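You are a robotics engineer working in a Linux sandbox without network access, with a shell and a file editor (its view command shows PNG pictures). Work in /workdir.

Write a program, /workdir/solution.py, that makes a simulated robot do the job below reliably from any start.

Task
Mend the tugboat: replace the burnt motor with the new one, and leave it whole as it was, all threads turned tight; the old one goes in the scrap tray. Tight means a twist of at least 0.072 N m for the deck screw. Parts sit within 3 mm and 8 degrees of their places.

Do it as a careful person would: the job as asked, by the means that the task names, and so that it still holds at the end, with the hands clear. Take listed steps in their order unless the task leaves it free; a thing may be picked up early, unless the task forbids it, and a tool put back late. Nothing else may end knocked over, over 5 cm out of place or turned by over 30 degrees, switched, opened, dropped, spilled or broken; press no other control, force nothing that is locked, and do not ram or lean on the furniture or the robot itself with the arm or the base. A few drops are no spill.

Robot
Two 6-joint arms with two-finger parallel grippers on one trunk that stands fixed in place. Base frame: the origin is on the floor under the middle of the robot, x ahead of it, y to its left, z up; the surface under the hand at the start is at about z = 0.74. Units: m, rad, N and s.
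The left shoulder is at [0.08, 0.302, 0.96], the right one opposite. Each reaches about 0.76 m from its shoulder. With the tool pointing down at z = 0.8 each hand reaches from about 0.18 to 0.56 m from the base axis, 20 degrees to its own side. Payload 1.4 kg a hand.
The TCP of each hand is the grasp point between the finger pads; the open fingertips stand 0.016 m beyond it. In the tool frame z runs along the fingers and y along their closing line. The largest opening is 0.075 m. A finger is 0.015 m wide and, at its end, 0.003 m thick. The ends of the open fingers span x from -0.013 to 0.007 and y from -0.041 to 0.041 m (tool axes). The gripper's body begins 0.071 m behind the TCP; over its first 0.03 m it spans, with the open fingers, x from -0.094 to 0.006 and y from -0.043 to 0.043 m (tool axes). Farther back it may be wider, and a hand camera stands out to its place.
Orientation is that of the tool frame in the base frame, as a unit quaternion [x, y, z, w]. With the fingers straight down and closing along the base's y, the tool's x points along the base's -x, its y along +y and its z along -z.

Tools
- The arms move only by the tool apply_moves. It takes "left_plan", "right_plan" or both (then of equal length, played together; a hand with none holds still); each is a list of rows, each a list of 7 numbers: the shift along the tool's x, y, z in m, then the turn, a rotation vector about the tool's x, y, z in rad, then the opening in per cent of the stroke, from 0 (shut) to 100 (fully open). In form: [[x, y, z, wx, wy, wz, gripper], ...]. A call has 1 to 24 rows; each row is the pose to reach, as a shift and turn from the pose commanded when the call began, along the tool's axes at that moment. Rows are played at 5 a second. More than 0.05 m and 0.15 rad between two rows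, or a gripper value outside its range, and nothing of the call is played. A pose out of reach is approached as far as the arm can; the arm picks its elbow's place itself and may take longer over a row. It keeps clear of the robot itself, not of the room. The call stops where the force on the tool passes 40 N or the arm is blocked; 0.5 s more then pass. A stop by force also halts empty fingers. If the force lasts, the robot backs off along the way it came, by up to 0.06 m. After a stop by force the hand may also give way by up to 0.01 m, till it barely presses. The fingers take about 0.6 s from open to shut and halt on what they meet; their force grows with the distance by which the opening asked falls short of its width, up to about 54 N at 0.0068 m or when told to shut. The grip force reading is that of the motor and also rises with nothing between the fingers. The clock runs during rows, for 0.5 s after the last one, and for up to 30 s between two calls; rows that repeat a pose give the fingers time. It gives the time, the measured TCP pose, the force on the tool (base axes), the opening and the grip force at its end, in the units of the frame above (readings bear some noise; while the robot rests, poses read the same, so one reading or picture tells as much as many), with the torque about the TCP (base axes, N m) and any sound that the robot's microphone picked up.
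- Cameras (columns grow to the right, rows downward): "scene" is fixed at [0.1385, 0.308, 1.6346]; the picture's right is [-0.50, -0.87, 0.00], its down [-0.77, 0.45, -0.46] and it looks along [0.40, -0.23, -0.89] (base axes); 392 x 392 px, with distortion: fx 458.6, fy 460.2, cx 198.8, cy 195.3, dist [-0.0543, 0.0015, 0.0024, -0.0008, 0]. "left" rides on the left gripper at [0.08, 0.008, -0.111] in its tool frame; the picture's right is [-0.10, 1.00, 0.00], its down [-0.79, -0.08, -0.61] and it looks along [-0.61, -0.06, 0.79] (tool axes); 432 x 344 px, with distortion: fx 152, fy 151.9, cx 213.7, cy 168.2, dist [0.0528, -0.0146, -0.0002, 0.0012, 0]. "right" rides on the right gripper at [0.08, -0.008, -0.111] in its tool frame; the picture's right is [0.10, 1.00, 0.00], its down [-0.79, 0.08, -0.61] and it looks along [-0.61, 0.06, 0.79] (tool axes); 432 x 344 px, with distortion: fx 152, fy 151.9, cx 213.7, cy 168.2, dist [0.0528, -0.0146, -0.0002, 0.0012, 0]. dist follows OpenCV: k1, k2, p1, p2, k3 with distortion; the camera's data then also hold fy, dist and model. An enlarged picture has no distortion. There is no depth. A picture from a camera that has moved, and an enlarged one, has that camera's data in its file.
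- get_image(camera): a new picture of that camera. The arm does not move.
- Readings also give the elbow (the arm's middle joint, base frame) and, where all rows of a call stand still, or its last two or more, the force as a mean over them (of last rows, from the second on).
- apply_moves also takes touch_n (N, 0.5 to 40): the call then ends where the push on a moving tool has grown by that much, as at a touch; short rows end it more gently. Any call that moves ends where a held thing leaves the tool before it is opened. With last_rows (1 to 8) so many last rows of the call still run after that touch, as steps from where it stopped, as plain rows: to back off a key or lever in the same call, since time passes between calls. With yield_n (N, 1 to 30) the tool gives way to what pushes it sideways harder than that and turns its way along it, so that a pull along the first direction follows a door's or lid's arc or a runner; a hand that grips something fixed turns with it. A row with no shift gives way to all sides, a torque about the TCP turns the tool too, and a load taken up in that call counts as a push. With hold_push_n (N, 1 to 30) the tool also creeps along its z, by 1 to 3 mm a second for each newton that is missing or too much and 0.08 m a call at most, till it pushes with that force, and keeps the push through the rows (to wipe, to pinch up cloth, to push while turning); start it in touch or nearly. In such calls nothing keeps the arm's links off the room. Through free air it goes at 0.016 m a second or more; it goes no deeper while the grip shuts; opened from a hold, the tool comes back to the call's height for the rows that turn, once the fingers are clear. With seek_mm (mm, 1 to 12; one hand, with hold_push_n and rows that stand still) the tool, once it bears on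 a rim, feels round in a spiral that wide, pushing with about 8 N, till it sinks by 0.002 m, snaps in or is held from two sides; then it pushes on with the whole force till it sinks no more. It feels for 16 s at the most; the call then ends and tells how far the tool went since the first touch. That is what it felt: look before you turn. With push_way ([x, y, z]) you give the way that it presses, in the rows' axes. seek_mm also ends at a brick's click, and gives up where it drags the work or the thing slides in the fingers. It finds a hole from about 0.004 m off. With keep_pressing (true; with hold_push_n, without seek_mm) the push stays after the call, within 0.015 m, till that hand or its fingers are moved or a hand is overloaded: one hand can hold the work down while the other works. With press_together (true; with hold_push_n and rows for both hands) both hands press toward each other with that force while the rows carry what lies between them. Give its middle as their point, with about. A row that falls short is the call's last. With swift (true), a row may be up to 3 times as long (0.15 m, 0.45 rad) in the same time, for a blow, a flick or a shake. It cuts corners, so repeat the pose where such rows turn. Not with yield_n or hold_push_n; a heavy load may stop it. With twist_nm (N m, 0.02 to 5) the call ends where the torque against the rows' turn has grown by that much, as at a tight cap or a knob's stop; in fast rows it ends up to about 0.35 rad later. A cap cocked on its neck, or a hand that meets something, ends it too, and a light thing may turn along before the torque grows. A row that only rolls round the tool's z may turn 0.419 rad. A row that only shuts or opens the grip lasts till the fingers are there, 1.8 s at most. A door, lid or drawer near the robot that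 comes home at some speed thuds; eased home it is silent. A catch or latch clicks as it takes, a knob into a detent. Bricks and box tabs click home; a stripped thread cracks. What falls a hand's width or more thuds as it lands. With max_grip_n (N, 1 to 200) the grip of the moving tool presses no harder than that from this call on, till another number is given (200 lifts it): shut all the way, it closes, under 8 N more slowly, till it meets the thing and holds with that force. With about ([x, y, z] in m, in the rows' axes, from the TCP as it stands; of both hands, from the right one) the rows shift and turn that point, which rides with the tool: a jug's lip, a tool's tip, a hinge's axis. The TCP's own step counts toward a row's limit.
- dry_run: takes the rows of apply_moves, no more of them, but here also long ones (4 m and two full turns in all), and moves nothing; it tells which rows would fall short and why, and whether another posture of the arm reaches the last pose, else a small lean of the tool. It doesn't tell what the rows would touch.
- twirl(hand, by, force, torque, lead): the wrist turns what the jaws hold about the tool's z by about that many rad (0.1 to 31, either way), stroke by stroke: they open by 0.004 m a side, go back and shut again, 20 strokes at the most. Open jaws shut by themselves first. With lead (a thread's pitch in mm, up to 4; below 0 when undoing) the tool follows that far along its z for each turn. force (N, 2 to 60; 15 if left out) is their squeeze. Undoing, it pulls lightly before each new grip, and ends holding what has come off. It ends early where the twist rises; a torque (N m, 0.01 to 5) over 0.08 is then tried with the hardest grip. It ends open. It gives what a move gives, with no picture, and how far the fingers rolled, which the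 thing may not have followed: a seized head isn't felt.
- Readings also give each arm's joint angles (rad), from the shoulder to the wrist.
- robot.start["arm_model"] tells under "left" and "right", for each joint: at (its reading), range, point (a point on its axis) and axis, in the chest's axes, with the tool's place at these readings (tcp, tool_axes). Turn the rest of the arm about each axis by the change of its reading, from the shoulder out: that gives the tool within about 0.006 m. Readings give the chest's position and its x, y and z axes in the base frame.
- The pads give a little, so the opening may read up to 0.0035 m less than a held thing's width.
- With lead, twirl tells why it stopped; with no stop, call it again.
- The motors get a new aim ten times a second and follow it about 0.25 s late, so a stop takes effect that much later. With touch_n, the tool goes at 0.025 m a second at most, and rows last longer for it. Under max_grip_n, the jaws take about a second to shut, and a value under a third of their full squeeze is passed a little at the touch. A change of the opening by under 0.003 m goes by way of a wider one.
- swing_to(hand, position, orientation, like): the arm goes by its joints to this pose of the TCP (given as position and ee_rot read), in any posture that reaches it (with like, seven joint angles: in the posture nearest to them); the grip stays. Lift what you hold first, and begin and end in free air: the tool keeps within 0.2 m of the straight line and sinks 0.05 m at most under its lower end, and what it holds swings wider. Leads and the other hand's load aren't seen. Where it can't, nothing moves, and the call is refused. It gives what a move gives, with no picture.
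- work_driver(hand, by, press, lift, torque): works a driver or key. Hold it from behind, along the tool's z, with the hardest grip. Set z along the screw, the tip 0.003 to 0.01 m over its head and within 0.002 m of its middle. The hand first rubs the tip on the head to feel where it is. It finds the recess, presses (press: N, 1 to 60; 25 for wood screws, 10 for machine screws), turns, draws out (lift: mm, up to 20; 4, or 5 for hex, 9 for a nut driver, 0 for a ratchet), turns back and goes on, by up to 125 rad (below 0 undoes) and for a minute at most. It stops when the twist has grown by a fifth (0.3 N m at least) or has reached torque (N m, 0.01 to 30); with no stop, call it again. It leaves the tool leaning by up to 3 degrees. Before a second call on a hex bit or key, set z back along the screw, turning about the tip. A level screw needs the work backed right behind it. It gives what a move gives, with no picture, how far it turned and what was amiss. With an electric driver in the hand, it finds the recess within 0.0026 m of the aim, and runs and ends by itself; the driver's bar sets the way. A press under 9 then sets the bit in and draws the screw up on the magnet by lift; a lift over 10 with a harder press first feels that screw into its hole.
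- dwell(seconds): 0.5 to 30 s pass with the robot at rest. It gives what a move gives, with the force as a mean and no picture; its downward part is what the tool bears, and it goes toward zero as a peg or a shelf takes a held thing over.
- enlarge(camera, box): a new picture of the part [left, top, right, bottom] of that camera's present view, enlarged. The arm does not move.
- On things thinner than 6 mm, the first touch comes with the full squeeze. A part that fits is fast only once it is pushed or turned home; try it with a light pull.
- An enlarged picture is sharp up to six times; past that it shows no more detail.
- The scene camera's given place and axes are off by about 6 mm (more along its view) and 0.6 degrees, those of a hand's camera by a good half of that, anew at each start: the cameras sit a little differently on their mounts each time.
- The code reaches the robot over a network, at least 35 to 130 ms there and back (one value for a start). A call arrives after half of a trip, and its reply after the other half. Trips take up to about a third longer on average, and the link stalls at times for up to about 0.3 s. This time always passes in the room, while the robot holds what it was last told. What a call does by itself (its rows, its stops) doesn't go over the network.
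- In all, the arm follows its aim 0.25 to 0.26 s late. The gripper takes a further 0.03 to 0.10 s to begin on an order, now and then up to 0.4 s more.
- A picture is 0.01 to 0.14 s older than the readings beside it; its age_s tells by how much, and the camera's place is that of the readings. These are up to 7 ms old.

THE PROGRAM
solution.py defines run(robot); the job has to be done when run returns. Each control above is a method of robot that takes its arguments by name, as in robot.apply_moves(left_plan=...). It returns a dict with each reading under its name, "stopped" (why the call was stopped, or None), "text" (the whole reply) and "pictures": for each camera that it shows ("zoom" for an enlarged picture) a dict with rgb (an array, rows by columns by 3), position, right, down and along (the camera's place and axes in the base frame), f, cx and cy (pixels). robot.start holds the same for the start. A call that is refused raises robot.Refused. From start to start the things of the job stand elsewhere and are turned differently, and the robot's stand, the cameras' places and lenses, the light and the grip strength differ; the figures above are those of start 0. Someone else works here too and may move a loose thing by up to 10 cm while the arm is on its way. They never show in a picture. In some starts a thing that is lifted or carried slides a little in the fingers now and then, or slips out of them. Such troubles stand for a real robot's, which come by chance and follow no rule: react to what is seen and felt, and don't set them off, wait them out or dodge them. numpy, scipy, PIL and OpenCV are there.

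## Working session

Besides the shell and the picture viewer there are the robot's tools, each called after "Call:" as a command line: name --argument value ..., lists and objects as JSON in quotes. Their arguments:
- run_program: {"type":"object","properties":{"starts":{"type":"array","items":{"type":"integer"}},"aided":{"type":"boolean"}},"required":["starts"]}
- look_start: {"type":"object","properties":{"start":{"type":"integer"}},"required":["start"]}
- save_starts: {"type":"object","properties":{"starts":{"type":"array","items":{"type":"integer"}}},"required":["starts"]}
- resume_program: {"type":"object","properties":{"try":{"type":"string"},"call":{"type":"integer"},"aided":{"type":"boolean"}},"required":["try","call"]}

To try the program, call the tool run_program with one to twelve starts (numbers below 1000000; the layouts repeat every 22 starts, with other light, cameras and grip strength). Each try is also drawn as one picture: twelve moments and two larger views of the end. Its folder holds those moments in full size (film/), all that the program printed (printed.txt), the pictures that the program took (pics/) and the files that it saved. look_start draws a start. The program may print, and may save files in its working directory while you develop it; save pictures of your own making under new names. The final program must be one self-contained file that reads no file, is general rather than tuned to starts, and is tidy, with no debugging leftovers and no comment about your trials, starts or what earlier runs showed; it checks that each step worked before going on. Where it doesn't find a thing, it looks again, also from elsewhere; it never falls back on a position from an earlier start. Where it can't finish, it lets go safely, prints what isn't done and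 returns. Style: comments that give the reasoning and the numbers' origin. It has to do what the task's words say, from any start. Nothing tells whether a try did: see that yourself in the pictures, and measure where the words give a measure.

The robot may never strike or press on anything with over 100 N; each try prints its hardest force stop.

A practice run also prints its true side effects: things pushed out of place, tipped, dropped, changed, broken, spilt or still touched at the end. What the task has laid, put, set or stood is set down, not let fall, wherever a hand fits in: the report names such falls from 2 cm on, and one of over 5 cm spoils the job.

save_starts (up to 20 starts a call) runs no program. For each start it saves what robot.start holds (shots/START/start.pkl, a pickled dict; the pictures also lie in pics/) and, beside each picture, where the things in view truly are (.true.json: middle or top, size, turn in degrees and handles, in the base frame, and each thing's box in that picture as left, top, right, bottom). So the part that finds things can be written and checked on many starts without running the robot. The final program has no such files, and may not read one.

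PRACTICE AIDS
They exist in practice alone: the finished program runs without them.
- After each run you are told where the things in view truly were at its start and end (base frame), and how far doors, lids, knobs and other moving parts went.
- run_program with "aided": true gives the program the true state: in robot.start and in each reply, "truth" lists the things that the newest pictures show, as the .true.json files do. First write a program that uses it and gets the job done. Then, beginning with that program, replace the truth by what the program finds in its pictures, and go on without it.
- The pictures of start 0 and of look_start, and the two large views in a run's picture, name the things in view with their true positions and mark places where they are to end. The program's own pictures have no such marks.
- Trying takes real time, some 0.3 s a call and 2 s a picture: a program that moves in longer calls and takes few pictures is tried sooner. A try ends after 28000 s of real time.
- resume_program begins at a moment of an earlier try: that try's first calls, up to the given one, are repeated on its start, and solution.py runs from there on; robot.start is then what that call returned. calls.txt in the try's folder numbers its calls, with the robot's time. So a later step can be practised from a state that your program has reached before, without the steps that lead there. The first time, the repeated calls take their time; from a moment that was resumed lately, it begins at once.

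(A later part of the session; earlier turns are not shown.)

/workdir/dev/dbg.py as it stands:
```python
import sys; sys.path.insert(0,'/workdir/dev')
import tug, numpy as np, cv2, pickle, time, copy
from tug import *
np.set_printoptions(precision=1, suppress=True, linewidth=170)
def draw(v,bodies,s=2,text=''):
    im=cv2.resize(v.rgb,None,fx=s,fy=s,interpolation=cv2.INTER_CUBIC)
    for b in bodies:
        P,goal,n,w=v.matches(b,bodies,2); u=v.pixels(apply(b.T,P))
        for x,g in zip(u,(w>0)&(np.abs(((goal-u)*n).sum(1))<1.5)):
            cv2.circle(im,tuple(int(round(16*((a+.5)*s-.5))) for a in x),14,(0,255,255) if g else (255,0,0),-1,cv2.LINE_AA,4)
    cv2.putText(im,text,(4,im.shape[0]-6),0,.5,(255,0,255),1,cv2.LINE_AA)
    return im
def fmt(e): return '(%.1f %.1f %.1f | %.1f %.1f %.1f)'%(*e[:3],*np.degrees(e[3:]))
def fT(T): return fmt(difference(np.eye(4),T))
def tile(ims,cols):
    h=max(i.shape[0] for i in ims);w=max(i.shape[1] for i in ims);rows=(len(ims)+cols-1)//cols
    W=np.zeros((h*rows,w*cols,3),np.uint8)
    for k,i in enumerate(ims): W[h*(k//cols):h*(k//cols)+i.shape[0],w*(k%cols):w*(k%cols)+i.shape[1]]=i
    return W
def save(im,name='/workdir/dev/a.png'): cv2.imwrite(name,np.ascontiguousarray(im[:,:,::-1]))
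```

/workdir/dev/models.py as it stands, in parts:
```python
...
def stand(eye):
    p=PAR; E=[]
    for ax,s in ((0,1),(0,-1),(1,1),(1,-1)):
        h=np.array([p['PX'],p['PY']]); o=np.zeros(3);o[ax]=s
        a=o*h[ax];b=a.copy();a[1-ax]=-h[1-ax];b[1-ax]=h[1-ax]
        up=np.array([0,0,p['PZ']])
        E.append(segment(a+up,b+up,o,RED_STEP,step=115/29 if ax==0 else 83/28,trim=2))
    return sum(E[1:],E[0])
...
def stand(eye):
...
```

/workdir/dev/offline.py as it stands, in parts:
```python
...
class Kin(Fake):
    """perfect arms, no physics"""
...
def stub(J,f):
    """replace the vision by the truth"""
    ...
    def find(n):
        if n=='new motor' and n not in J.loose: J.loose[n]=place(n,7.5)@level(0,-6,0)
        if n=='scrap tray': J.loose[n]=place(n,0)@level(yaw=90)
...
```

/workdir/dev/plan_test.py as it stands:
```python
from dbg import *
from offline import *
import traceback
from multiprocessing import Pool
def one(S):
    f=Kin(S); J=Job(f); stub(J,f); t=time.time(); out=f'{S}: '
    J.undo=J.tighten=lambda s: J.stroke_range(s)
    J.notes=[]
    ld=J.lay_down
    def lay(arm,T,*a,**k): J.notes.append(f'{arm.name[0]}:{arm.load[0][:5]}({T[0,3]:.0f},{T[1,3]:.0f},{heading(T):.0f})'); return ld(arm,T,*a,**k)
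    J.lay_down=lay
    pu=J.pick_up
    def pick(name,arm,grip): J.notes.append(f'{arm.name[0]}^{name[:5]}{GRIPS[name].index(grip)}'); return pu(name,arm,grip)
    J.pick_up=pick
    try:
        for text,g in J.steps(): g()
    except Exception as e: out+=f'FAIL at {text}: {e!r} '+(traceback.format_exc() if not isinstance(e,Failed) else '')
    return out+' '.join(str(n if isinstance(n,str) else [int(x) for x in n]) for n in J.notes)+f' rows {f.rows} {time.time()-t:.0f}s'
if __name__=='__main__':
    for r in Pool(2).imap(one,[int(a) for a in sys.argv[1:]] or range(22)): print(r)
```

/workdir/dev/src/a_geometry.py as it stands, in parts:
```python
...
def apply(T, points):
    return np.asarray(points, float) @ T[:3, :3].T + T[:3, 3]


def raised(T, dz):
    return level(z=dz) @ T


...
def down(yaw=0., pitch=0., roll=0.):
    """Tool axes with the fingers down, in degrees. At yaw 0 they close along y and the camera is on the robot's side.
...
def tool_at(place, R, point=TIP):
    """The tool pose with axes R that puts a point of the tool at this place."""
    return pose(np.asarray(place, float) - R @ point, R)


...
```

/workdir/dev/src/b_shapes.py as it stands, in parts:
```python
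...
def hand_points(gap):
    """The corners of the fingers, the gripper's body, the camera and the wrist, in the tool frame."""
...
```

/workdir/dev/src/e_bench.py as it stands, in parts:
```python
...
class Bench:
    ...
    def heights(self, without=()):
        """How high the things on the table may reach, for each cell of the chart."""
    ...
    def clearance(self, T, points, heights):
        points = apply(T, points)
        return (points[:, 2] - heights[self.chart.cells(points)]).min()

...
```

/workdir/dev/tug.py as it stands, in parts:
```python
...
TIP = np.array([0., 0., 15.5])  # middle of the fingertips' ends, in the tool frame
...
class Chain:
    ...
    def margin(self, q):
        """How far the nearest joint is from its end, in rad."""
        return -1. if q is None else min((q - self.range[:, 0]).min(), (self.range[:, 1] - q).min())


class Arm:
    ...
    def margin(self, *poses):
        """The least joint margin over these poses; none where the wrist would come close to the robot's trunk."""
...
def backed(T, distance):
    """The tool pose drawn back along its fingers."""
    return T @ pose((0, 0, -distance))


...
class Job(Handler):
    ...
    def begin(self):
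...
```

Call:
run_program --starts '[0,1,2,3,4,5,8,9,10,11,12,16]' --aided true

```text
start 0: the program ran to its end; ended at 27 s after 33 calls; force stops 0; side effects: none; picture: runs/037_start0/film.png
truly, at the start (base frame, m): tugboat hull middle [0.415, 0.176, 0.775], turned -90.0 degrees; new motor middle [0.506, 0.098, 0.748], turned 62.0 degrees; boat deck middle [0.415, 0.176, 0.805], turned -90.0 degrees; wheelhouse middle [0.415, 0.154, 0.808], turned -90.0 degrees; scrap tray top [0.48, -0.028, 0.744], turned -88.0 degrees; cross screwdriver middle [0.303, 0.042, 0.755], turned -109.0 degrees; screw tray middle [0.525, 0.38, 0.746], turned -90.0 degrees; scrap tray middle [0.48, -0.028, 0.752], turned -88.0 degrees; tugboat leaflet middle [0.707, 0.152, 0.873], turned -99.0 degrees
truly, at the end (base frame, m): tugboat hull middle [0.415, 0.176, 0.775], turned -90.0 degrees; new motor middle [0.506, 0.098, 0.748], turned 62.0 degrees; boat deck middle [0.415, 0.176, 0.805], turned -90.0 degrees; deck screw middle [0.424, 0.246, 0.789], turned -90.0 degrees; wheelhouse middle [0.415, 0.154, 0.808], turned -90.0 degrees; scrap tray top [0.48, -0.028, 0.744], turned -88.0 degrees; cross screwdriver middle [0.303, 0.042, 0.755], turned -109.0 degrees; screw tray middle [0.525, 0.38, 0.746], turned -90.0 degrees; scrap tray middle [0.48, -0.028, 0.752], turned -88.0 degrees
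SNAP 0 at call 33 pics 26 clock 17.3
stand [1.1 7.6 0. ] 0.1434978995411589
scrap tray (58.7 -203.1 -0.0 | 0.0 0.0 -87.9) [-6.3  0.9] 0.09468023259904612
new motor (88.4 -82.9 7.5 | 0.0 0.0 -28.7) [-0.6 -1.2] -0.7251453271229025

start 1: the program ran to its end; ended at 20 s after 21 calls; force stops 0; side effects: none; picture: runs/037_start1/film.png
truly, at the start (base frame, m): tugboat hull middle [0.515, 0.176, 0.775], turned -90.0 degrees; new motor middle [0.66, 0.178, 0.748], turned 5.0 degrees; boat deck middle [0.515, 0.176, 0.805], turned -90.0 degrees; wheelhouse middle [0.515, 0.154, 0.808], turned -90.0 degrees; scrap tray top [0.574, -0.04, 0.744], turned 73.0 degrees; cross screwdriver middle [0.408, 0.034, 0.755], turned -80.0 degrees; scrap tray middle [0.574, -0.04, 0.752], turned 73.0 degrees; screw tray middle [0.625, 0.38, 0.746], turned -90.0 degrees
truly, at the end (base frame, m): tugboat hull middle [0.515, 0.176, 0.775], turned -90.0 degrees; new motor middle [0.66, 0.178, 0.748], turned 5.0 degrees; boat deck middle [0.515, 0.176, 0.805], turned -90.0 degrees; wheelhouse middle [0.515, 0.154, 0.808], turned -90.0 degrees; scrap tray top [0.574, -0.04, 0.744], turned 73.0 degrees; screw tray middle [0.625, 0.38, 0.746], turned -90.0 degrees; cross screwdriver middle [0.408, 0.034, 0.755], turned -80.0 degrees
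SNAP 0 at call 21 pics 15 clock 16.4
stand [-3.5  3.3  0. ] -0.212796328206413
scrap tray (57.3 -221.5 -0.0 | 0.0 0.0 73.2) [-1.7 -5.5] 0.24272163530923763
new motor (140.4 2.0 7.5 | 0.0 0.0 -85.0) [-0.5  0.3] -0.04172908054874824

start 2: the program ran to its end; ended at 19 s after 23 calls; force stops 0; side effects: none; picture: runs/037_start2/film.png
truly, at the start (base frame, m): tugboat hull middle [0.515, 0.076, 0.775], turned -90.0 degrees; new motor middle [0.366, 0.026, 0.748], turned -60.0 degrees; boat deck middle [0.515, 0.076, 0.805], turned -90.0 degrees; wheelhouse middle [0.515, 0.054, 0.808], turned -90.0 degrees; scrap tray top [0.581, -0.134, 0.744], turned -10.0 degrees; cross screwdriver middle [0.428, -0.18, 0.755], turned -64.0 degrees; scrap tray middle [0.581, -0.134, 0.752], turned -10.0 degrees; screw tray middle [0.625, 0.28, 0.746], turned -90.0 degrees
truly, at the end (base frame, m): tugboat hull middle [0.515, 0.076, 0.775], turned -90.0 degrees; new motor middle [0.366, 0.026, 0.748], turned -60.0 degrees; boat deck middle [0.515, 0.076, 0.805], turned -90.0 degrees; wheelhouse middle [0.515, 0.054, 0.808], turned -90.0 degrees; scrap tray top [0.581, -0.134, 0.744], turned -10.0 degrees; cross screwdriver middle [0.428, -0.18, 0.755], turned -64.0 degrees; scrap tray middle [0.581, -0.134, 0.752], turned -10.0 degrees
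SNAP 0 at call 23 pics 17 clock 13.8
stand [ 3.  -3.3  0. ] 0.5049623477799122
scrap tray (66.2 -211.0 -0.0 | 0.0 0.0 -10.2) [ 0.2 -1. ] -0.22687008531042352
new motor (-152.7 -45.2 7.5 | -0.0 -0.0 -150.2) [-1.6  1.2] -0.171252660873904

start 3: the program ran to its end; ended at 19 s after 21 calls; force stops 0; side effects: none; picture: runs/037_start3/film.png
truly, at the start (base frame, m): tugboat hull middle [0.465, 0.026, 0.775], turned -90.0 degrees; new motor middle [0.589, -0.247, 0.748], turned 83.0 degrees; boat deck middle [0.465, 0.026, 0.805], turned -90.0 degrees; wheelhouse middle [0.465, 0.004, 0.808], turned -90.0 degrees; scrap tray top [0.457, -0.22, 0.744], turned 42.0 degrees; cross screwdriver middle [0.315, -0.195, 0.755], turned -107.0 degrees; scrap tray middle [0.457, -0.22, 0.752], turned 42.0 degrees
truly, at the end (base frame, m): tugboat hull middle [0.465, 0.026, 0.775], turned -90.0 degrees; new motor middle [0.589, -0.247, 0.748], turned 83.0 degrees; boat deck middle [0.465, 0.026, 0.805], turned -90.0 degrees; wheelhouse middle [0.465, 0.004, 0.808], turned -90.0 degrees; scrap tray top [0.457, -0.22, 0.744], turned 42.0 degrees; cross screwdriver middle [0.315, -0.195, 0.755], turned -107.0 degrees; scrap tray middle [0.457, -0.22, 0.752], turned 42.0 degrees; screw tray middle [0.575, 0.23, 0.746], turned -90.0 degrees
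SNAP 0 at call 21 pics 15 clock 13.4
stand [-5.4 -0.4  0. ] 0.5340834540948787
scrap tray (-7.6 -245.6 -0.0 | 0.0 0.0 41.7) [0.4 0.4] -0.3102134025535861
new motor (123.1 -279.2 7.5 | 0.0 0.0 -6.7) [-0.4 -2.1] 0.2755770974683571

start 4: the program ran to its end; ended at 23 s after 26 calls; force stops 0; side effects: none; picture: runs/037_start4/film.png
truly, at the start (base frame, m): tugboat hull middle [0.515, 0.126, 0.775], turned -90.0 degrees; new motor middle [0.383, 0.21, 0.748], turned -75.0 degrees; boat deck middle [0.515, 0.126, 0.805], turned -90.0 degrees; wheelhouse middle [0.515, 0.104, 0.808], turned -90.0 degrees; scrap tray top [0.526, -0.102, 0.744], turned -87.0 degrees; cross screwdriver middle [0.387, -0.067, 0.755], turned -80.0 degrees; scrap tray middle [0.526, -0.102, 0.752], turned -87.0 degrees
truly, at the end (base frame, m): tugboat hull middle [0.515, 0.126, 0.775], turned -90.0 degrees; new motor middle [0.383, 0.21, 0.748], turned -75.0 degrees; boat deck middle [0.515, 0.126, 0.805], turned -90.0 degrees; wheelhouse middle [0.515, 0.104, 0.808], turned -90.0 degrees; scrap tray top [0.526, -0.102, 0.744], turned -87.0 degrees; cross screwdriver middle [0.387, -0.067, 0.755], turned -80.0 degrees; screw tray middle [0.625, 0.33, 0.746], turned -90.0 degrees; scrap tray middle [0.526, -0.102, 0.752], turned -87.0 degrees
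SNAP 0 at call 26 pics 19 clock 17.3
stand [1.3 4.  0. ] 1.1034654779690563
scrap tray (5.9 -230.7 -0.0 | 0.0 0.0 93.1) [-5.1 -2.7] -179.9458694238126
new motor (-130.5 88.8 7.5 | -0.0 -0.0 -164.0) [2.7 0.8] 0.9719026922496141

start 5: the program ran to its end; ended at 27 s after 31 calls; force stops 0; side effects: none; picture: runs/037_start5/film.png
truly, at the start (base frame, m): tugboat hull middle [0.515, 0.176, 0.775], turned -90.0 degrees; new motor middle [0.609, 0.101, 0.748], turned -106.0 degrees; boat deck middle [0.515, 0.176, 0.805], turned -90.0 degrees; wheelhouse middle [0.515, 0.154, 0.808], turned -90.0 degrees; scrap tray top [0.515, -0.032, 0.744], turned 136.0 degrees; cross screwdriver middle [0.393, -0.067, 0.755], turned -94.0 degrees; scrap tray middle [0.515, -0.032, 0.752], turned 136.0 degrees
truly, at the end (base frame, m): tugboat hull middle [0.515, 0.176, 0.775], turned -90.0 degrees; new motor middle [0.609, 0.101, 0.748], turned -106.0 degrees; boat deck middle [0.515, 0.176, 0.805], turned -90.0 degrees; wheelhouse middle [0.515, 0.154, 0.808], turned -90.0 degrees; scrap tray top [0.515, -0.032, 0.744], turned 136.0 degrees; cross screwdriver middle [0.393, -0.067, 0.755], turned -94.0 degrees; scrap tray middle [0.515, -0.032, 0.752], turned 136.0 degrees; screw tray middle [0.625, 0.38, 0.746], turned -90.0 degrees
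SNAP 0 at call 31 pics 24 clock 18.6
stand [5.  2.2 0. ] 2.63621625658744
scrap tray (14.4 -218.4 -0.0 | 0.0 0.0 135.3) [ 14.4 -10.4] -0.6834153392095459
new motor (93.6 -72.7 7.5 | 0.0 0.0 163.6) [-1.6 -1.8] -0.354910540835931

start 8: the program ran to its end; ended at 21 s after 23 calls; force stops 0; side effects: none; picture: runs/037_start8/film.png
truly, at the start (base frame, m): tugboat hull middle [0.465, 0.176, 0.775], turned -90.0 degrees; new motor middle [0.557, 0.111, 0.748], turned -5.0 degrees; boat deck middle [0.465, 0.176, 0.805], turned -90.0 degrees; wheelhouse middle [0.465, 0.154, 0.808], turned -90.0 degrees; scrap tray top [0.551, -0.109, 0.744], turned 157.0 degrees; cross screwdriver middle [0.387, -0.123, 0.755], turned -100.0 degrees; scrap tray middle [0.551, -0.109, 0.752], turned 157.0 degrees; screw tray middle [0.575, 0.38, 0.746], turned -90.0 degrees
truly, at the end (base frame, m): tugboat hull middle [0.465, 0.176, 0.775], turned -90.0 degrees; new motor middle [0.557, 0.111, 0.748], turned -5.0 degrees; boat deck middle [0.465, 0.176, 0.805], turned -90.0 degrees; wheelhouse middle [0.465, 0.154, 0.808], turned -90.0 degrees; scrap tray top [0.551, -0.109, 0.744], turned 157.0 degrees; cross screwdriver middle [0.387, -0.123, 0.755], turned -100.0 degrees; screw tray middle [0.575, 0.38, 0.746], turned -90.0 degrees; scrap tray middle [0.551, -0.109, 0.752], turned 157.0 degrees
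SNAP 0 at call 23 pics 17 clock 13.9
stand [0.4 2.5 0. ] 0.685201962467146
scrap tray (85.4 -284.9 -0.0 | 0.0 0.0 -23.3) [-0.6  0.1] 179.74193783136326
new motor (87.6 -64.8 7.5 | -0.0 -0.0 -94.9) [-0.2 -0.2] 0.058715107216869455

start 9: the program ran to its end; ended at 17 s after 19 calls; force stops 0; side effects: none; picture: runs/037_start9/film.png
truly, at the start (base frame, m): tugboat hull middle [0.415, 0.176, 0.775], turned -90.0 degrees; new motor middle [0.527, 0.048, 0.748], turned -148.0 degrees; boat deck middle [0.415, 0.176, 0.805], turned -90.0 degrees; wheelhouse middle [0.415, 0.154, 0.808], turned -90.0 degrees; scrap tray top [0.573, -0.073, 0.744], turned -135.0 degrees; cross screwdriver middle [0.362, -0.091, 0.755], turned -96.0 degrees; screw tray middle [0.525, 0.38, 0.746], turned -90.0 degrees; scrap tray middle [0.573, -0.073, 0.752], turned -135.0 degrees; tugboat leaflet middle [0.694, 0.265, 0.873], turned -92.0 degrees
truly, at the end (base frame, m): tugboat hull middle [0.415, 0.176, 0.775], turned -90.0 degrees; new motor middle [0.527, 0.048, 0.748], turned -148.0 degrees; boat deck middle [0.415, 0.176, 0.805], turned -90.0 degrees; wheelhouse middle [0.415, 0.154, 0.808], turned -90.0 degrees; scrap tray top [0.573, -0.073, 0.744], turned -135.0 degrees; cross screwdriver middle [0.362, -0.091, 0.755], turned -96.0 degrees; screw tray middle [0.525, 0.38, 0.746], turned -90.0 degrees
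SNAP 0 at call 19 pics 13 clock 12.9
stand [1. 1. 0.] -0.6126639978153349
scrap tray (158.6 -249.5 -0.0 | -0.0 -0.0 -134.7) [ 0.6 -0.5] 0.2611015954917377
new motor (116.9 -126.1 7.5 | 0.0 0.0 122.1) [ 1.3 -0.3] 0.1117444928391933

start 10: the program ran to its end; ended at 16 s after 18 calls; force stops 0; side effects: none; picture: runs/037_start10/film.png
truly, at the start (base frame, m): tugboat hull middle [0.515, 0.076, 0.775], turned -90.0 degrees; new motor middle [0.666, 0.021, 0.748], turned -95.0 degrees; boat deck middle [0.515, 0.076, 0.805], turned -90.0 degrees; wheelhouse middle [0.515, 0.054, 0.808], turned -90.0 degrees; scrap tray top [0.615, -0.151, 0.744], turned 87.0 degrees; cross screwdriver middle [0.395, -0.084, 0.755], turned -74.0 degrees; scrap tray middle [0.615, -0.151, 0.752], turned 87.0 degrees
truly, at the end (base frame, m): tugboat hull middle [0.515, 0.076, 0.775], turned -90.0 degrees; new motor middle [0.666, 0.021, 0.748], turned -95.0 degrees; boat deck middle [0.515, 0.076, 0.805], turned -90.0 degrees; wheelhouse middle [0.515, 0.054, 0.808], turned -90.0 degrees; scrap tray top [0.615, -0.151, 0.744], turned 87.0 degrees; cross screwdriver middle [0.395, -0.084, 0.755], turned -74.0 degrees; screw tray middle [0.625, 0.28, 0.746], turned -90.0 degrees; scrap tray middle [0.615, -0.151, 0.752], turned 87.0 degrees
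SNAP 0 at call 18 pics 12 clock 12.6
stand [-3.4  8.6  0. ] -0.09474978545389864
scrap tray (99.6 -226.5 -0.0 | 0.0 0.0 87.1) [-0.4  0.5] 0.09752516533680478
new motor (151.3 -50.3 7.5 | 0.0 0.0 175.0) [-0.1  0.5] 0.022967028596895034

start 11: the program ran to its end; ended at 19 s after 21 calls; force stops 0; side effects: none; picture: runs/037_start11/film.png
truly, at the start (base frame, m): tugboat hull middle [0.515, 0.176, 0.775], turned -90.0 degrees; new motor middle [0.531, -0.024, 0.748], turned 120.0 degrees; boat deck middle [0.515, 0.176, 0.805], turned -90.0 degrees; wheelhouse middle [0.515, 0.154, 0.808], turned -90.0 degrees; scrap tray top [0.633, -0.03, 0.744], turned 81.0 degrees; cross screwdriver middle [0.5, -0.194, 0.755], turned -91.0 degrees; screw tray middle [0.625, 0.38, 0.746], turned -90.0 degrees; scrap tray middle [0.633, -0.03, 0.752], turned 81.0 degrees
truly, at the end (base frame, m): tugboat hull middle [0.515, 0.176, 0.775], turned -90.0 degrees; new motor middle [0.531, -0.024, 0.748], turned 120.0 degrees; boat deck middle [0.515, 0.176, 0.805], turned -90.0 degrees; wheelhouse middle [0.515, 0.154, 0.808], turned -90.0 degrees; scrap tray top [0.633, -0.03, 0.744], turned 81.0 degrees; cross screwdriver middle [0.5, -0.194, 0.755], turned -91.0 degrees; screw tray middle [0.625, 0.38, 0.746], turned -90.0 degrees
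SNAP 0 at call 21 pics 15 clock 13.2
stand [2.7 9.1 0. ] 0.6221182229362243
scrap tray (117.5 -206.5 -0.0 | 0.0 0.0 81.1) [-0.5 -0.5] 0.0755473329357983
new motor (19.5 -205.1 7.5 | 0.0 0.0 29.6) [ 1.4 -1.5] -0.3571789216188961

start 12: the program ran to its end; ended at 19 s after 20 calls; force stops 0; side effects: none; picture: runs/037_start12/film.png
truly, at the start (base frame, m): tugboat hull middle [0.515, 0.176, 0.775], turned -90.0 degrees; new motor middle [0.625, 0.027, 0.748], turned -153.0 degrees; boat deck middle [0.515, 0.176, 0.805], turned -90.0 degrees; wheelhouse middle [0.515, 0.154, 0.808], turned -90.0 degrees; scrap tray top [0.666, -0.087, 0.744], turned -141.0 degrees; cross screwdriver middle [0.417, -0.063, 0.755], turned -117.0 degrees; screw tray middle [0.625, 0.38, 0.746], turned -90.0 degrees; scrap tray middle [0.666, -0.087, 0.752], turned -141.0 degrees
truly, at the end (base frame, m): tugboat hull middle [0.515, 0.176, 0.775], turned -90.0 degrees; new motor middle [0.625, 0.027, 0.748], turned -153.0 degrees; boat deck middle [0.515, 0.176, 0.805], turned -90.0 degrees; wheelhouse middle [0.515, 0.154, 0.808], turned -90.0 degrees; scrap tray top [0.666, -0.087, 0.744], turned -141.0 degrees; cross screwdriver middle [0.417, -0.063, 0.755], turned -117.0 degrees; screw tray middle [0.625, 0.38, 0.746], turned -90.0 degrees
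SNAP 0 at call 20 pics 14 clock 13.9
stand [ 4.  -0.2  0. ] -0.26845169768356586
scrap tray (150.9 -263.5 -0.0 | 0.0 0.0 38.8) [-0.1 -0.5] 179.8468627354033
new motor (115.6 -147.5 7.5 | 0.0 0.0 116.8) [ 1.8 -0.4] -0.17054847531710493

start 16: the program ran to its end; ended at 26 s after 28 calls; force stops 0; side effects: none; picture: runs/037_start16/film.png
truly, at the start (base frame, m): tugboat hull middle [0.465, 0.176, 0.775], turned -90.0 degrees; new motor middle [0.434, -0.011, 0.748], turned 18.0 degrees; boat deck middle [0.465, 0.176, 0.805], turned -90.0 degrees; wheelhouse middle [0.465, 0.154, 0.808], turned -90.0 degrees; scrap tray top [0.625, -0.084, 0.744], turned 24.0 degrees; cross screwdriver middle [0.31, -0.082, 0.755], turned -85.0 degrees; screw tray middle [0.575, 0.38, 0.746], turned -90.0 degrees; scrap tray middle [0.625, -0.084, 0.752], turned 24.0 degrees
truly, at the end (base frame, m): tugboat hull middle [0.465, 0.176, 0.775], turned -90.0 degrees; new motor middle [0.434, -0.011, 0.748], turned 18.0 degrees; boat deck middle [0.465, 0.176, 0.805], turned -90.0 degrees; wheelhouse middle [0.465, 0.154, 0.808], turned -90.0 degrees; scrap tray top [0.625, -0.084, 0.744], turned 24.0 degrees; cross screwdriver middle [0.31, -0.082, 0.755], turned -85.0 degrees; screw tray middle [0.575, 0.38, 0.746], turned -90.0 degrees
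SNAP 0 at call 28 pics 21 clock 18.3
stand [0.6 6.2 0. ] 1.724316531919582
scrap tray (140.9 -259.1 -0.0 | -0.0 -0.0 -152.3) [-19.1   0.9] -176.307637102816
new motor (-35.3 -195.3 7.5 | 0.0 0.0 -73.6) [-0.3 -7.1] -1.5985633013768847
```

```bash
cd /workdir/dev; sed -i 's/@level(0,-6,0)/@level(0,-4.2,0)/' offline.py; nproc; time python3 plan_test.py
```

```text
2
0: l:wheel(-94,36,0) l:deck(-190,36,0) l:clip(-78,116,0) l:burnt(65,-204,120) l^new m0 l^clip0 l^deck2 rows 1120 5s
1: FAIL at put the new motor in: Failed('neither hand can take the new motor where it lies') l:wheel(-94,36,0) l:deck(-190,36,0) l:clip(-78,116,0) l:burnt(-14,148,0) l^burnt20 l:burnt(46,-207,-140) rows 795 15s
2: l:wheel(-94,36,0) l:deck(-190,84,0) l:clip(-78,116,0) l:burnt(-94,-108,-30) r^burnt0 r:burnt(51,-215,40) l^new m0 l^clip0 l^deck0 rows 1264 25s
3: l:wheel(-94,36,0) l:deck(98,36,0) l:clip(-78,116,0) l:burnt(-14,148,0) l^burnt25 l:burnt(-8,-246,40) r^new m5 r:new m(-94,-60,30) l^new m9 l^clip1 l^deck0 rows 1413 13s
4: l:wheel(-94,4,0) l:deck(98,36,0) l:clip(-78,148,0) l:burnt(2,148,0) l^burnt20 l:burnt(-1,-218,-160) l^new m0 l^clip0 l^deck0 rows 1226 12s
5: l:wheel(-94,36,0) l:deck(-190,36,0) l:clip(-78,116,0) l:burnt(-14,148,0) l^burnt4 l:burnt(-13,-199,120) l^new m23 l:new m(-94,-60,60) l^new m9 l^clip0 l^deck0 rows 1368 13s
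6: l:wheel(-94,36,0) l:deck(-190,36,0) l:clip(-78,116,0) l:burnt(-14,148,0) l^burnt20 l:burnt(-23,-238,-140) l^new m0 l^clip0 l^deck0 rows 1230 12s
7: l:wheel(-94,84,0) l:deck(-190,84,0) l:clip(-46,164,0) l:burnt(-110,196,0) r^burnt24 r:burnt(47,-219,0) l^new m9 l^clip0 l^deck0 rows 1301 15s
8: l:wheel(-94,36,0) l:deck(-190,36,0) l:clip(-78,116,0) l:burnt(-14,148,0) l^burnt25 l:burnt(86,-285,40) l^new m12 l^clip0 l^deck0 rows 1207 17s
9: l:wheel(-94,36,0) l:deck(98,36,0) l:clip(-78,116,0) l:burnt(-14,148,0) l^burnt21 l:burnt(145,-240,40) l^new m13 l^clip0 l^deck0 rows 1245 14s
10: FAIL at put the new motor in: Failed('neither hand can take the new motor where it lies') l:wheel(-94,36,0) l:deck(-190,36,0) l:clip(-78,116,0) l:burnt(-158,180,0) r^burnt24 r:burnt(100,-227,-120) rows 828 22s
11: l:wheel(-94,36,0) l:deck(98,36,0) l:clip(-78,116,0) l:burnt(-14,148,0) l^burnt25 l:burnt(104,-198,60) l^new m21 l^clip0 l^deck0 rows 1236 18s
12: l:wheel(-94,36,0) l:deck(98,36,0) l:clip(-78,116,0) l:burnt(-94,-60,0) r^burnt24 r:burnt(151,-263,-80) r^new m25 r:new m(-78,-44,90) l^new m9 l^clip0 l^deck0 rows 1367 23s
13: l:wheel(-94,36,0) l:deck(98,36,0) l:clip(-78,116,0) l:burnt(-62,180,0) r^burnt24 r:burnt(63,-318,0) l^new m23 l:new m(-110,-60,30) l^new m9 l^clip1 l^deck0 rows 1408 16s
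14: l:wheel(-94,36,0) l:deck(-190,36,0) l:clip(-78,116,0) l:burnt(-14,148,0) l^burnt25 l:burnt(74,-266,40) l^new m21 l^clip0 l^deck0 rows 1232 14s
15: l:wheel(-94,36,0) l:deck(98,36,0) l:clip(-78,116,0) l:burnt(-14,148,0) l^burnt20 l:burnt(126,-181,-120) l^new m12 l^clip0 l^deck0 rows 1205 22s
16: l:wheel(-94,36,0) l:deck(98,36,0) l:clip(-78,116,0) l:burnt(-174,36,0) r^burnt20 r:burnt(160,-260,-80) l^new m0 l^clip0 l^deck0 rows 1255 19s
17: l:wheel(-94,36,0) l:deck(-190,36,0) l:clip(-78,116,0) l:burnt(-94,-60,-30) r^burnt8 r:burnt(48,-294,0) l^new m20 l:new m(-14,148,0) l^new m0 l^clip0 l^deck0 rows 1327 18s
18: FAIL at put the new motor in: Failed('neither hand can take the new motor where it lies') l:wheel(-94,36,0) l:deck(98,36,0) l:clip(-78,116,0) l:burnt(-14,148,0) l^burnt25 l:burnt(79,-247,40) rows 812 16s
19: l:wheel(-94,36,0) l:deck(98,36,0) l:clip(-78,116,0) l:burnt(-174,36,0) r^burnt20 r:burnt(126,-295,-120) l^new m22 l:new m(-14,148,0) l^new m0 l^clip0 l^deck0 rows 1376 21s
20: FAIL at put the new motor in: Failed('neither hand can take the new motor where it lies') l:wheel(-94,36,0) l:deck(-190,36,0) l:clip(-78,116,0) l:burnt(-14,148,0) l^burnt25 l:burnt(25,-271,40) rows 810 11s
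21: l:wheel(-94,116,0) l:deck(98,36,0) l:clip(-94,-44,0) l:burnt(-14,148,0) l^burnt21 l:burnt(67,-201,40) l^new m0 l^clip1 l^deck0 rows 1208 18s
real	3m4.416s
user	5m52.947s
sys	0m2.233s
```

```bash
cd /workdir/dev; cat > t.py <<'E'
from dbg import *
from offline import *
from multiprocessing import Pool
def one(S):
    f=Kin(S); J=Job(f); stub(J,f); J.begin(); J.fitted=set(); T=J.loose['new motor']; H=J.heights(['new motor']); out=[]
    for arm in (J.left,J.right):
      for base in (90,-90,0,180):
        for d,pitch,roll in product(range(-30,31,10),range(-30,56,5),range(-30,31,10)):
            R=down(base+d,pitch,roll); op=30 if base%180 else 48
            P=hand_points(op); z=-(P-TIP)[:8*3]@R.T; 
            low=((P[:48]-TIP)@R.T)[:,2].min()
            tool=T@tool_at((0,2 if base%180 else 6,-7.5+1.5-low),R)
            if J.clearance(tool,P,H)<0: continue
            w=apply(J.link.stand@tool,(-44,0,-170))-arm.chain.points[0]
            if np.linalg.norm(w)>640: continue
            m=arm.margin(tool,raised(backed(tool,30),20))
            if m>.04: out.append((abs(d)+abs(roll),arm.name,base,d,pitch,roll,round(m,2),round(-6-low,1)))
    return S,fT(T),sorted(out)[:14]
for r in Pool(2).imap(one,(1,10,18,20)): print(r[:2]); [print('  ',x) for x in r[2]]
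E
time python3 t.py
```

```text
(1, '(140.8 1.6 7.5 | 0.0 0.0 -85.0)')
   (10, 'left', 90, 0, 25, 10, np.float64(0.05), np.float64(-0.6))
   (20, 'left', 0, 0, 10, -20, np.float64(0.18), np.float64(4.1))
   (20, 'left', 0, 0, 15, -20, np.float64(0.34), np.float64(4.5))
   (20, 'left', 0, 0, 20, -20, np.float64(0.46), np.float64(4.7))
   (20, 'left', 0, 0, 25, -20, np.float64(0.54), np.float64(4.9))
   (20, 'left', 0, 0, 30, -20, np.float64(0.61), np.float64(5.0))
   (20, 'left', 0, 0, 35, -20, np.float64(0.67), np.float64(5.0))
   (20, 'left', 0, 0, 40, -20, np.float64(0.72), np.float64(4.9))
   (20, 'left', 0, 10, 35, -10, np.float64(0.3), np.float64(1.3))
   (20, 'left', 0, 10, 40, -10, np.float64(0.45), np.float64(1.4))
   (20, 'left', 90, -20, 30, 0, np.float64(0.42), np.float64(-3.0))
   (20, 'left', 90, -10, 30, 10, np.float64(0.45), np.float64(-0.3))
   (20, 'left', 90, 0, 25, 20, np.float64(0.26), np.float64(2.1))
   (20, 'left', 90, 0, 30, 20, np.float64(0.59), np.float64(2.3))
(10, '(151.4 -50.8 7.5 | 0.0 0.0 175.0)')
   (30, 'left', -90, 0, -25, 30, np.float64(0.07), np.float64(4.7))
   (30, 'left', -90, 0, -20, 30, np.float64(0.11), np.float64(4.5))
   (30, 'left', -90, 0, -15, 30, np.float64(0.14), np.float64(4.2))
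   (30, 'left', -90, 0, -10, 30, np.float64(0.16), np.float64(3.9))
   (30, 'left', -90, 0, -5, 30, np.float64(0.18), np.float64(3.5))
   (30, 'left', -90, 0, 0, 30, np.float64(0.2), np.float64(3.0))
   (30, 'left', 90, 0, 20, -30, np.float64(0.1), np.float64(4.5))
   (30, 'left', 90, 0, 25, -30, np.float64(0.31), np.float64(4.7))
   (30, 'left', 90, 0, 30, -30, np.float64(0.43), np.float64(4.8))
   (30, 'left', 90, 0, 35, -30, np.float64(0.53), np.float64(4.8))
   (30, 'left', 90, 0, 40, -30, np.float64(0.6), np.float64(4.8))
   (30, 'left', 90, 0, 45, -30, np.float64(0.67), np.float64(4.6))
   (30, 'left', 90, 10, 40, -20, np.float64(0.25), np.float64(2.6))
   (30, 'left', 90, 10, 45, -20, np.float64(0.43), np.float64(2.6))
(18, '(149.4 -105.5 7.5 | 0.0 0.0 53.0)')
   (20, 'left', 0, -10, 50, 10, np.float64(0.23), np.float64(1.6))
   (20, 'left', 0, 0, 30, 20, np.float64(0.14), np.float64(5.0))
   (20, 'left', 0, 0, 35, 20, np.float64(0.29), np.float64(5.0))
   (20, 'left', 0, 0, 40, 20, np.float64(0.39), np.float64(4.9))
   (20, 'left', 0, 0, 45, 20, np.float64(0.46), np.float64(4.8))
   (20, 'left', 180, 0, -30, -20, np.float64(0.19), np.float64(5.0))
   (20, 'left', 180, 0, -25, -20, np.float64(0.21), np.float64(4.9))
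   (20, 'left', 180, 0, -20, -20, np.float64(0.22), np.float64(4.7))
   (20, 'left', 180, 0, -15, -20, np.float64(0.2), np.float64(4.5))
   (30, 'left', -90, -30, 50, 0, np.float64(0.23), np.float64(-1.4))
   (30, 'left', -90, -10, 30, -20, np.float64(0.14), np.float64(2.3))
   (30, 'left', 0, -30, 45, 0, np.float64(0.11), np.float64(-1.8))
   (30, 'left', 0, -30, 50, 0, np.float64(0.42), np.float64(-1.4))
   (30, 'left', 0, -20, 40, 10, np.float64(0.27), np.float64(1.4))
(20, '(156.0 -38.7 7.5 | 0.0 0.0 108.0)')
   (0, 'left', 180, 0, 40, 0, np.float64(0.3), np.float64(-2.1))
   (0, 'left', 180, 0, 45, 0, np.float64(0.51), np.float64(-1.8))
   (0, 'left', 180, 0, 50, 0, np.float64(0.66), np.float64(-1.4))
   (10, 'left', -90, 0, 30, 10, np.float64(0.37), np.float64(-0.3))
   (10, 'left', -90, 10, 45, 0, np.float64(0.16), np.float64(-1.8))
   (10, 'left', 180, -10, 50, 0, np.float64(0.27), np.float64(-1.4))
   (10, 'left', 180, 0, 30, -10, np.float64(0.39), np.float64(1.1))
   (10, 'left', 180, 0, 35, -10, np.float64(0.6), np.float64(1.3))
   (10, 'left', 180, 0, 40, -10, np.float64(0.75), np.float64(1.4))
   (10, 'left', 180, 0, 45, -10, np.float64(0.87), np.float64(1.6))
   (10, 'left', 180, 0, 50, -10, np.float64(0.97), np.float64(1.6))
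   (10, 'left', 180, 10, 35, 0, np.float64(0.3), np.float64(-2.6))
   (10, 'left', 180, 10, 40, 0, np.float64(0.56), np.float64(-2.1))
   (10, 'left', 180, 10, 45, 0, np.float64(0.73), np.float64(-1.8))
real	0m22.673s
user	0m41.587s
sys	0m0.117s
```

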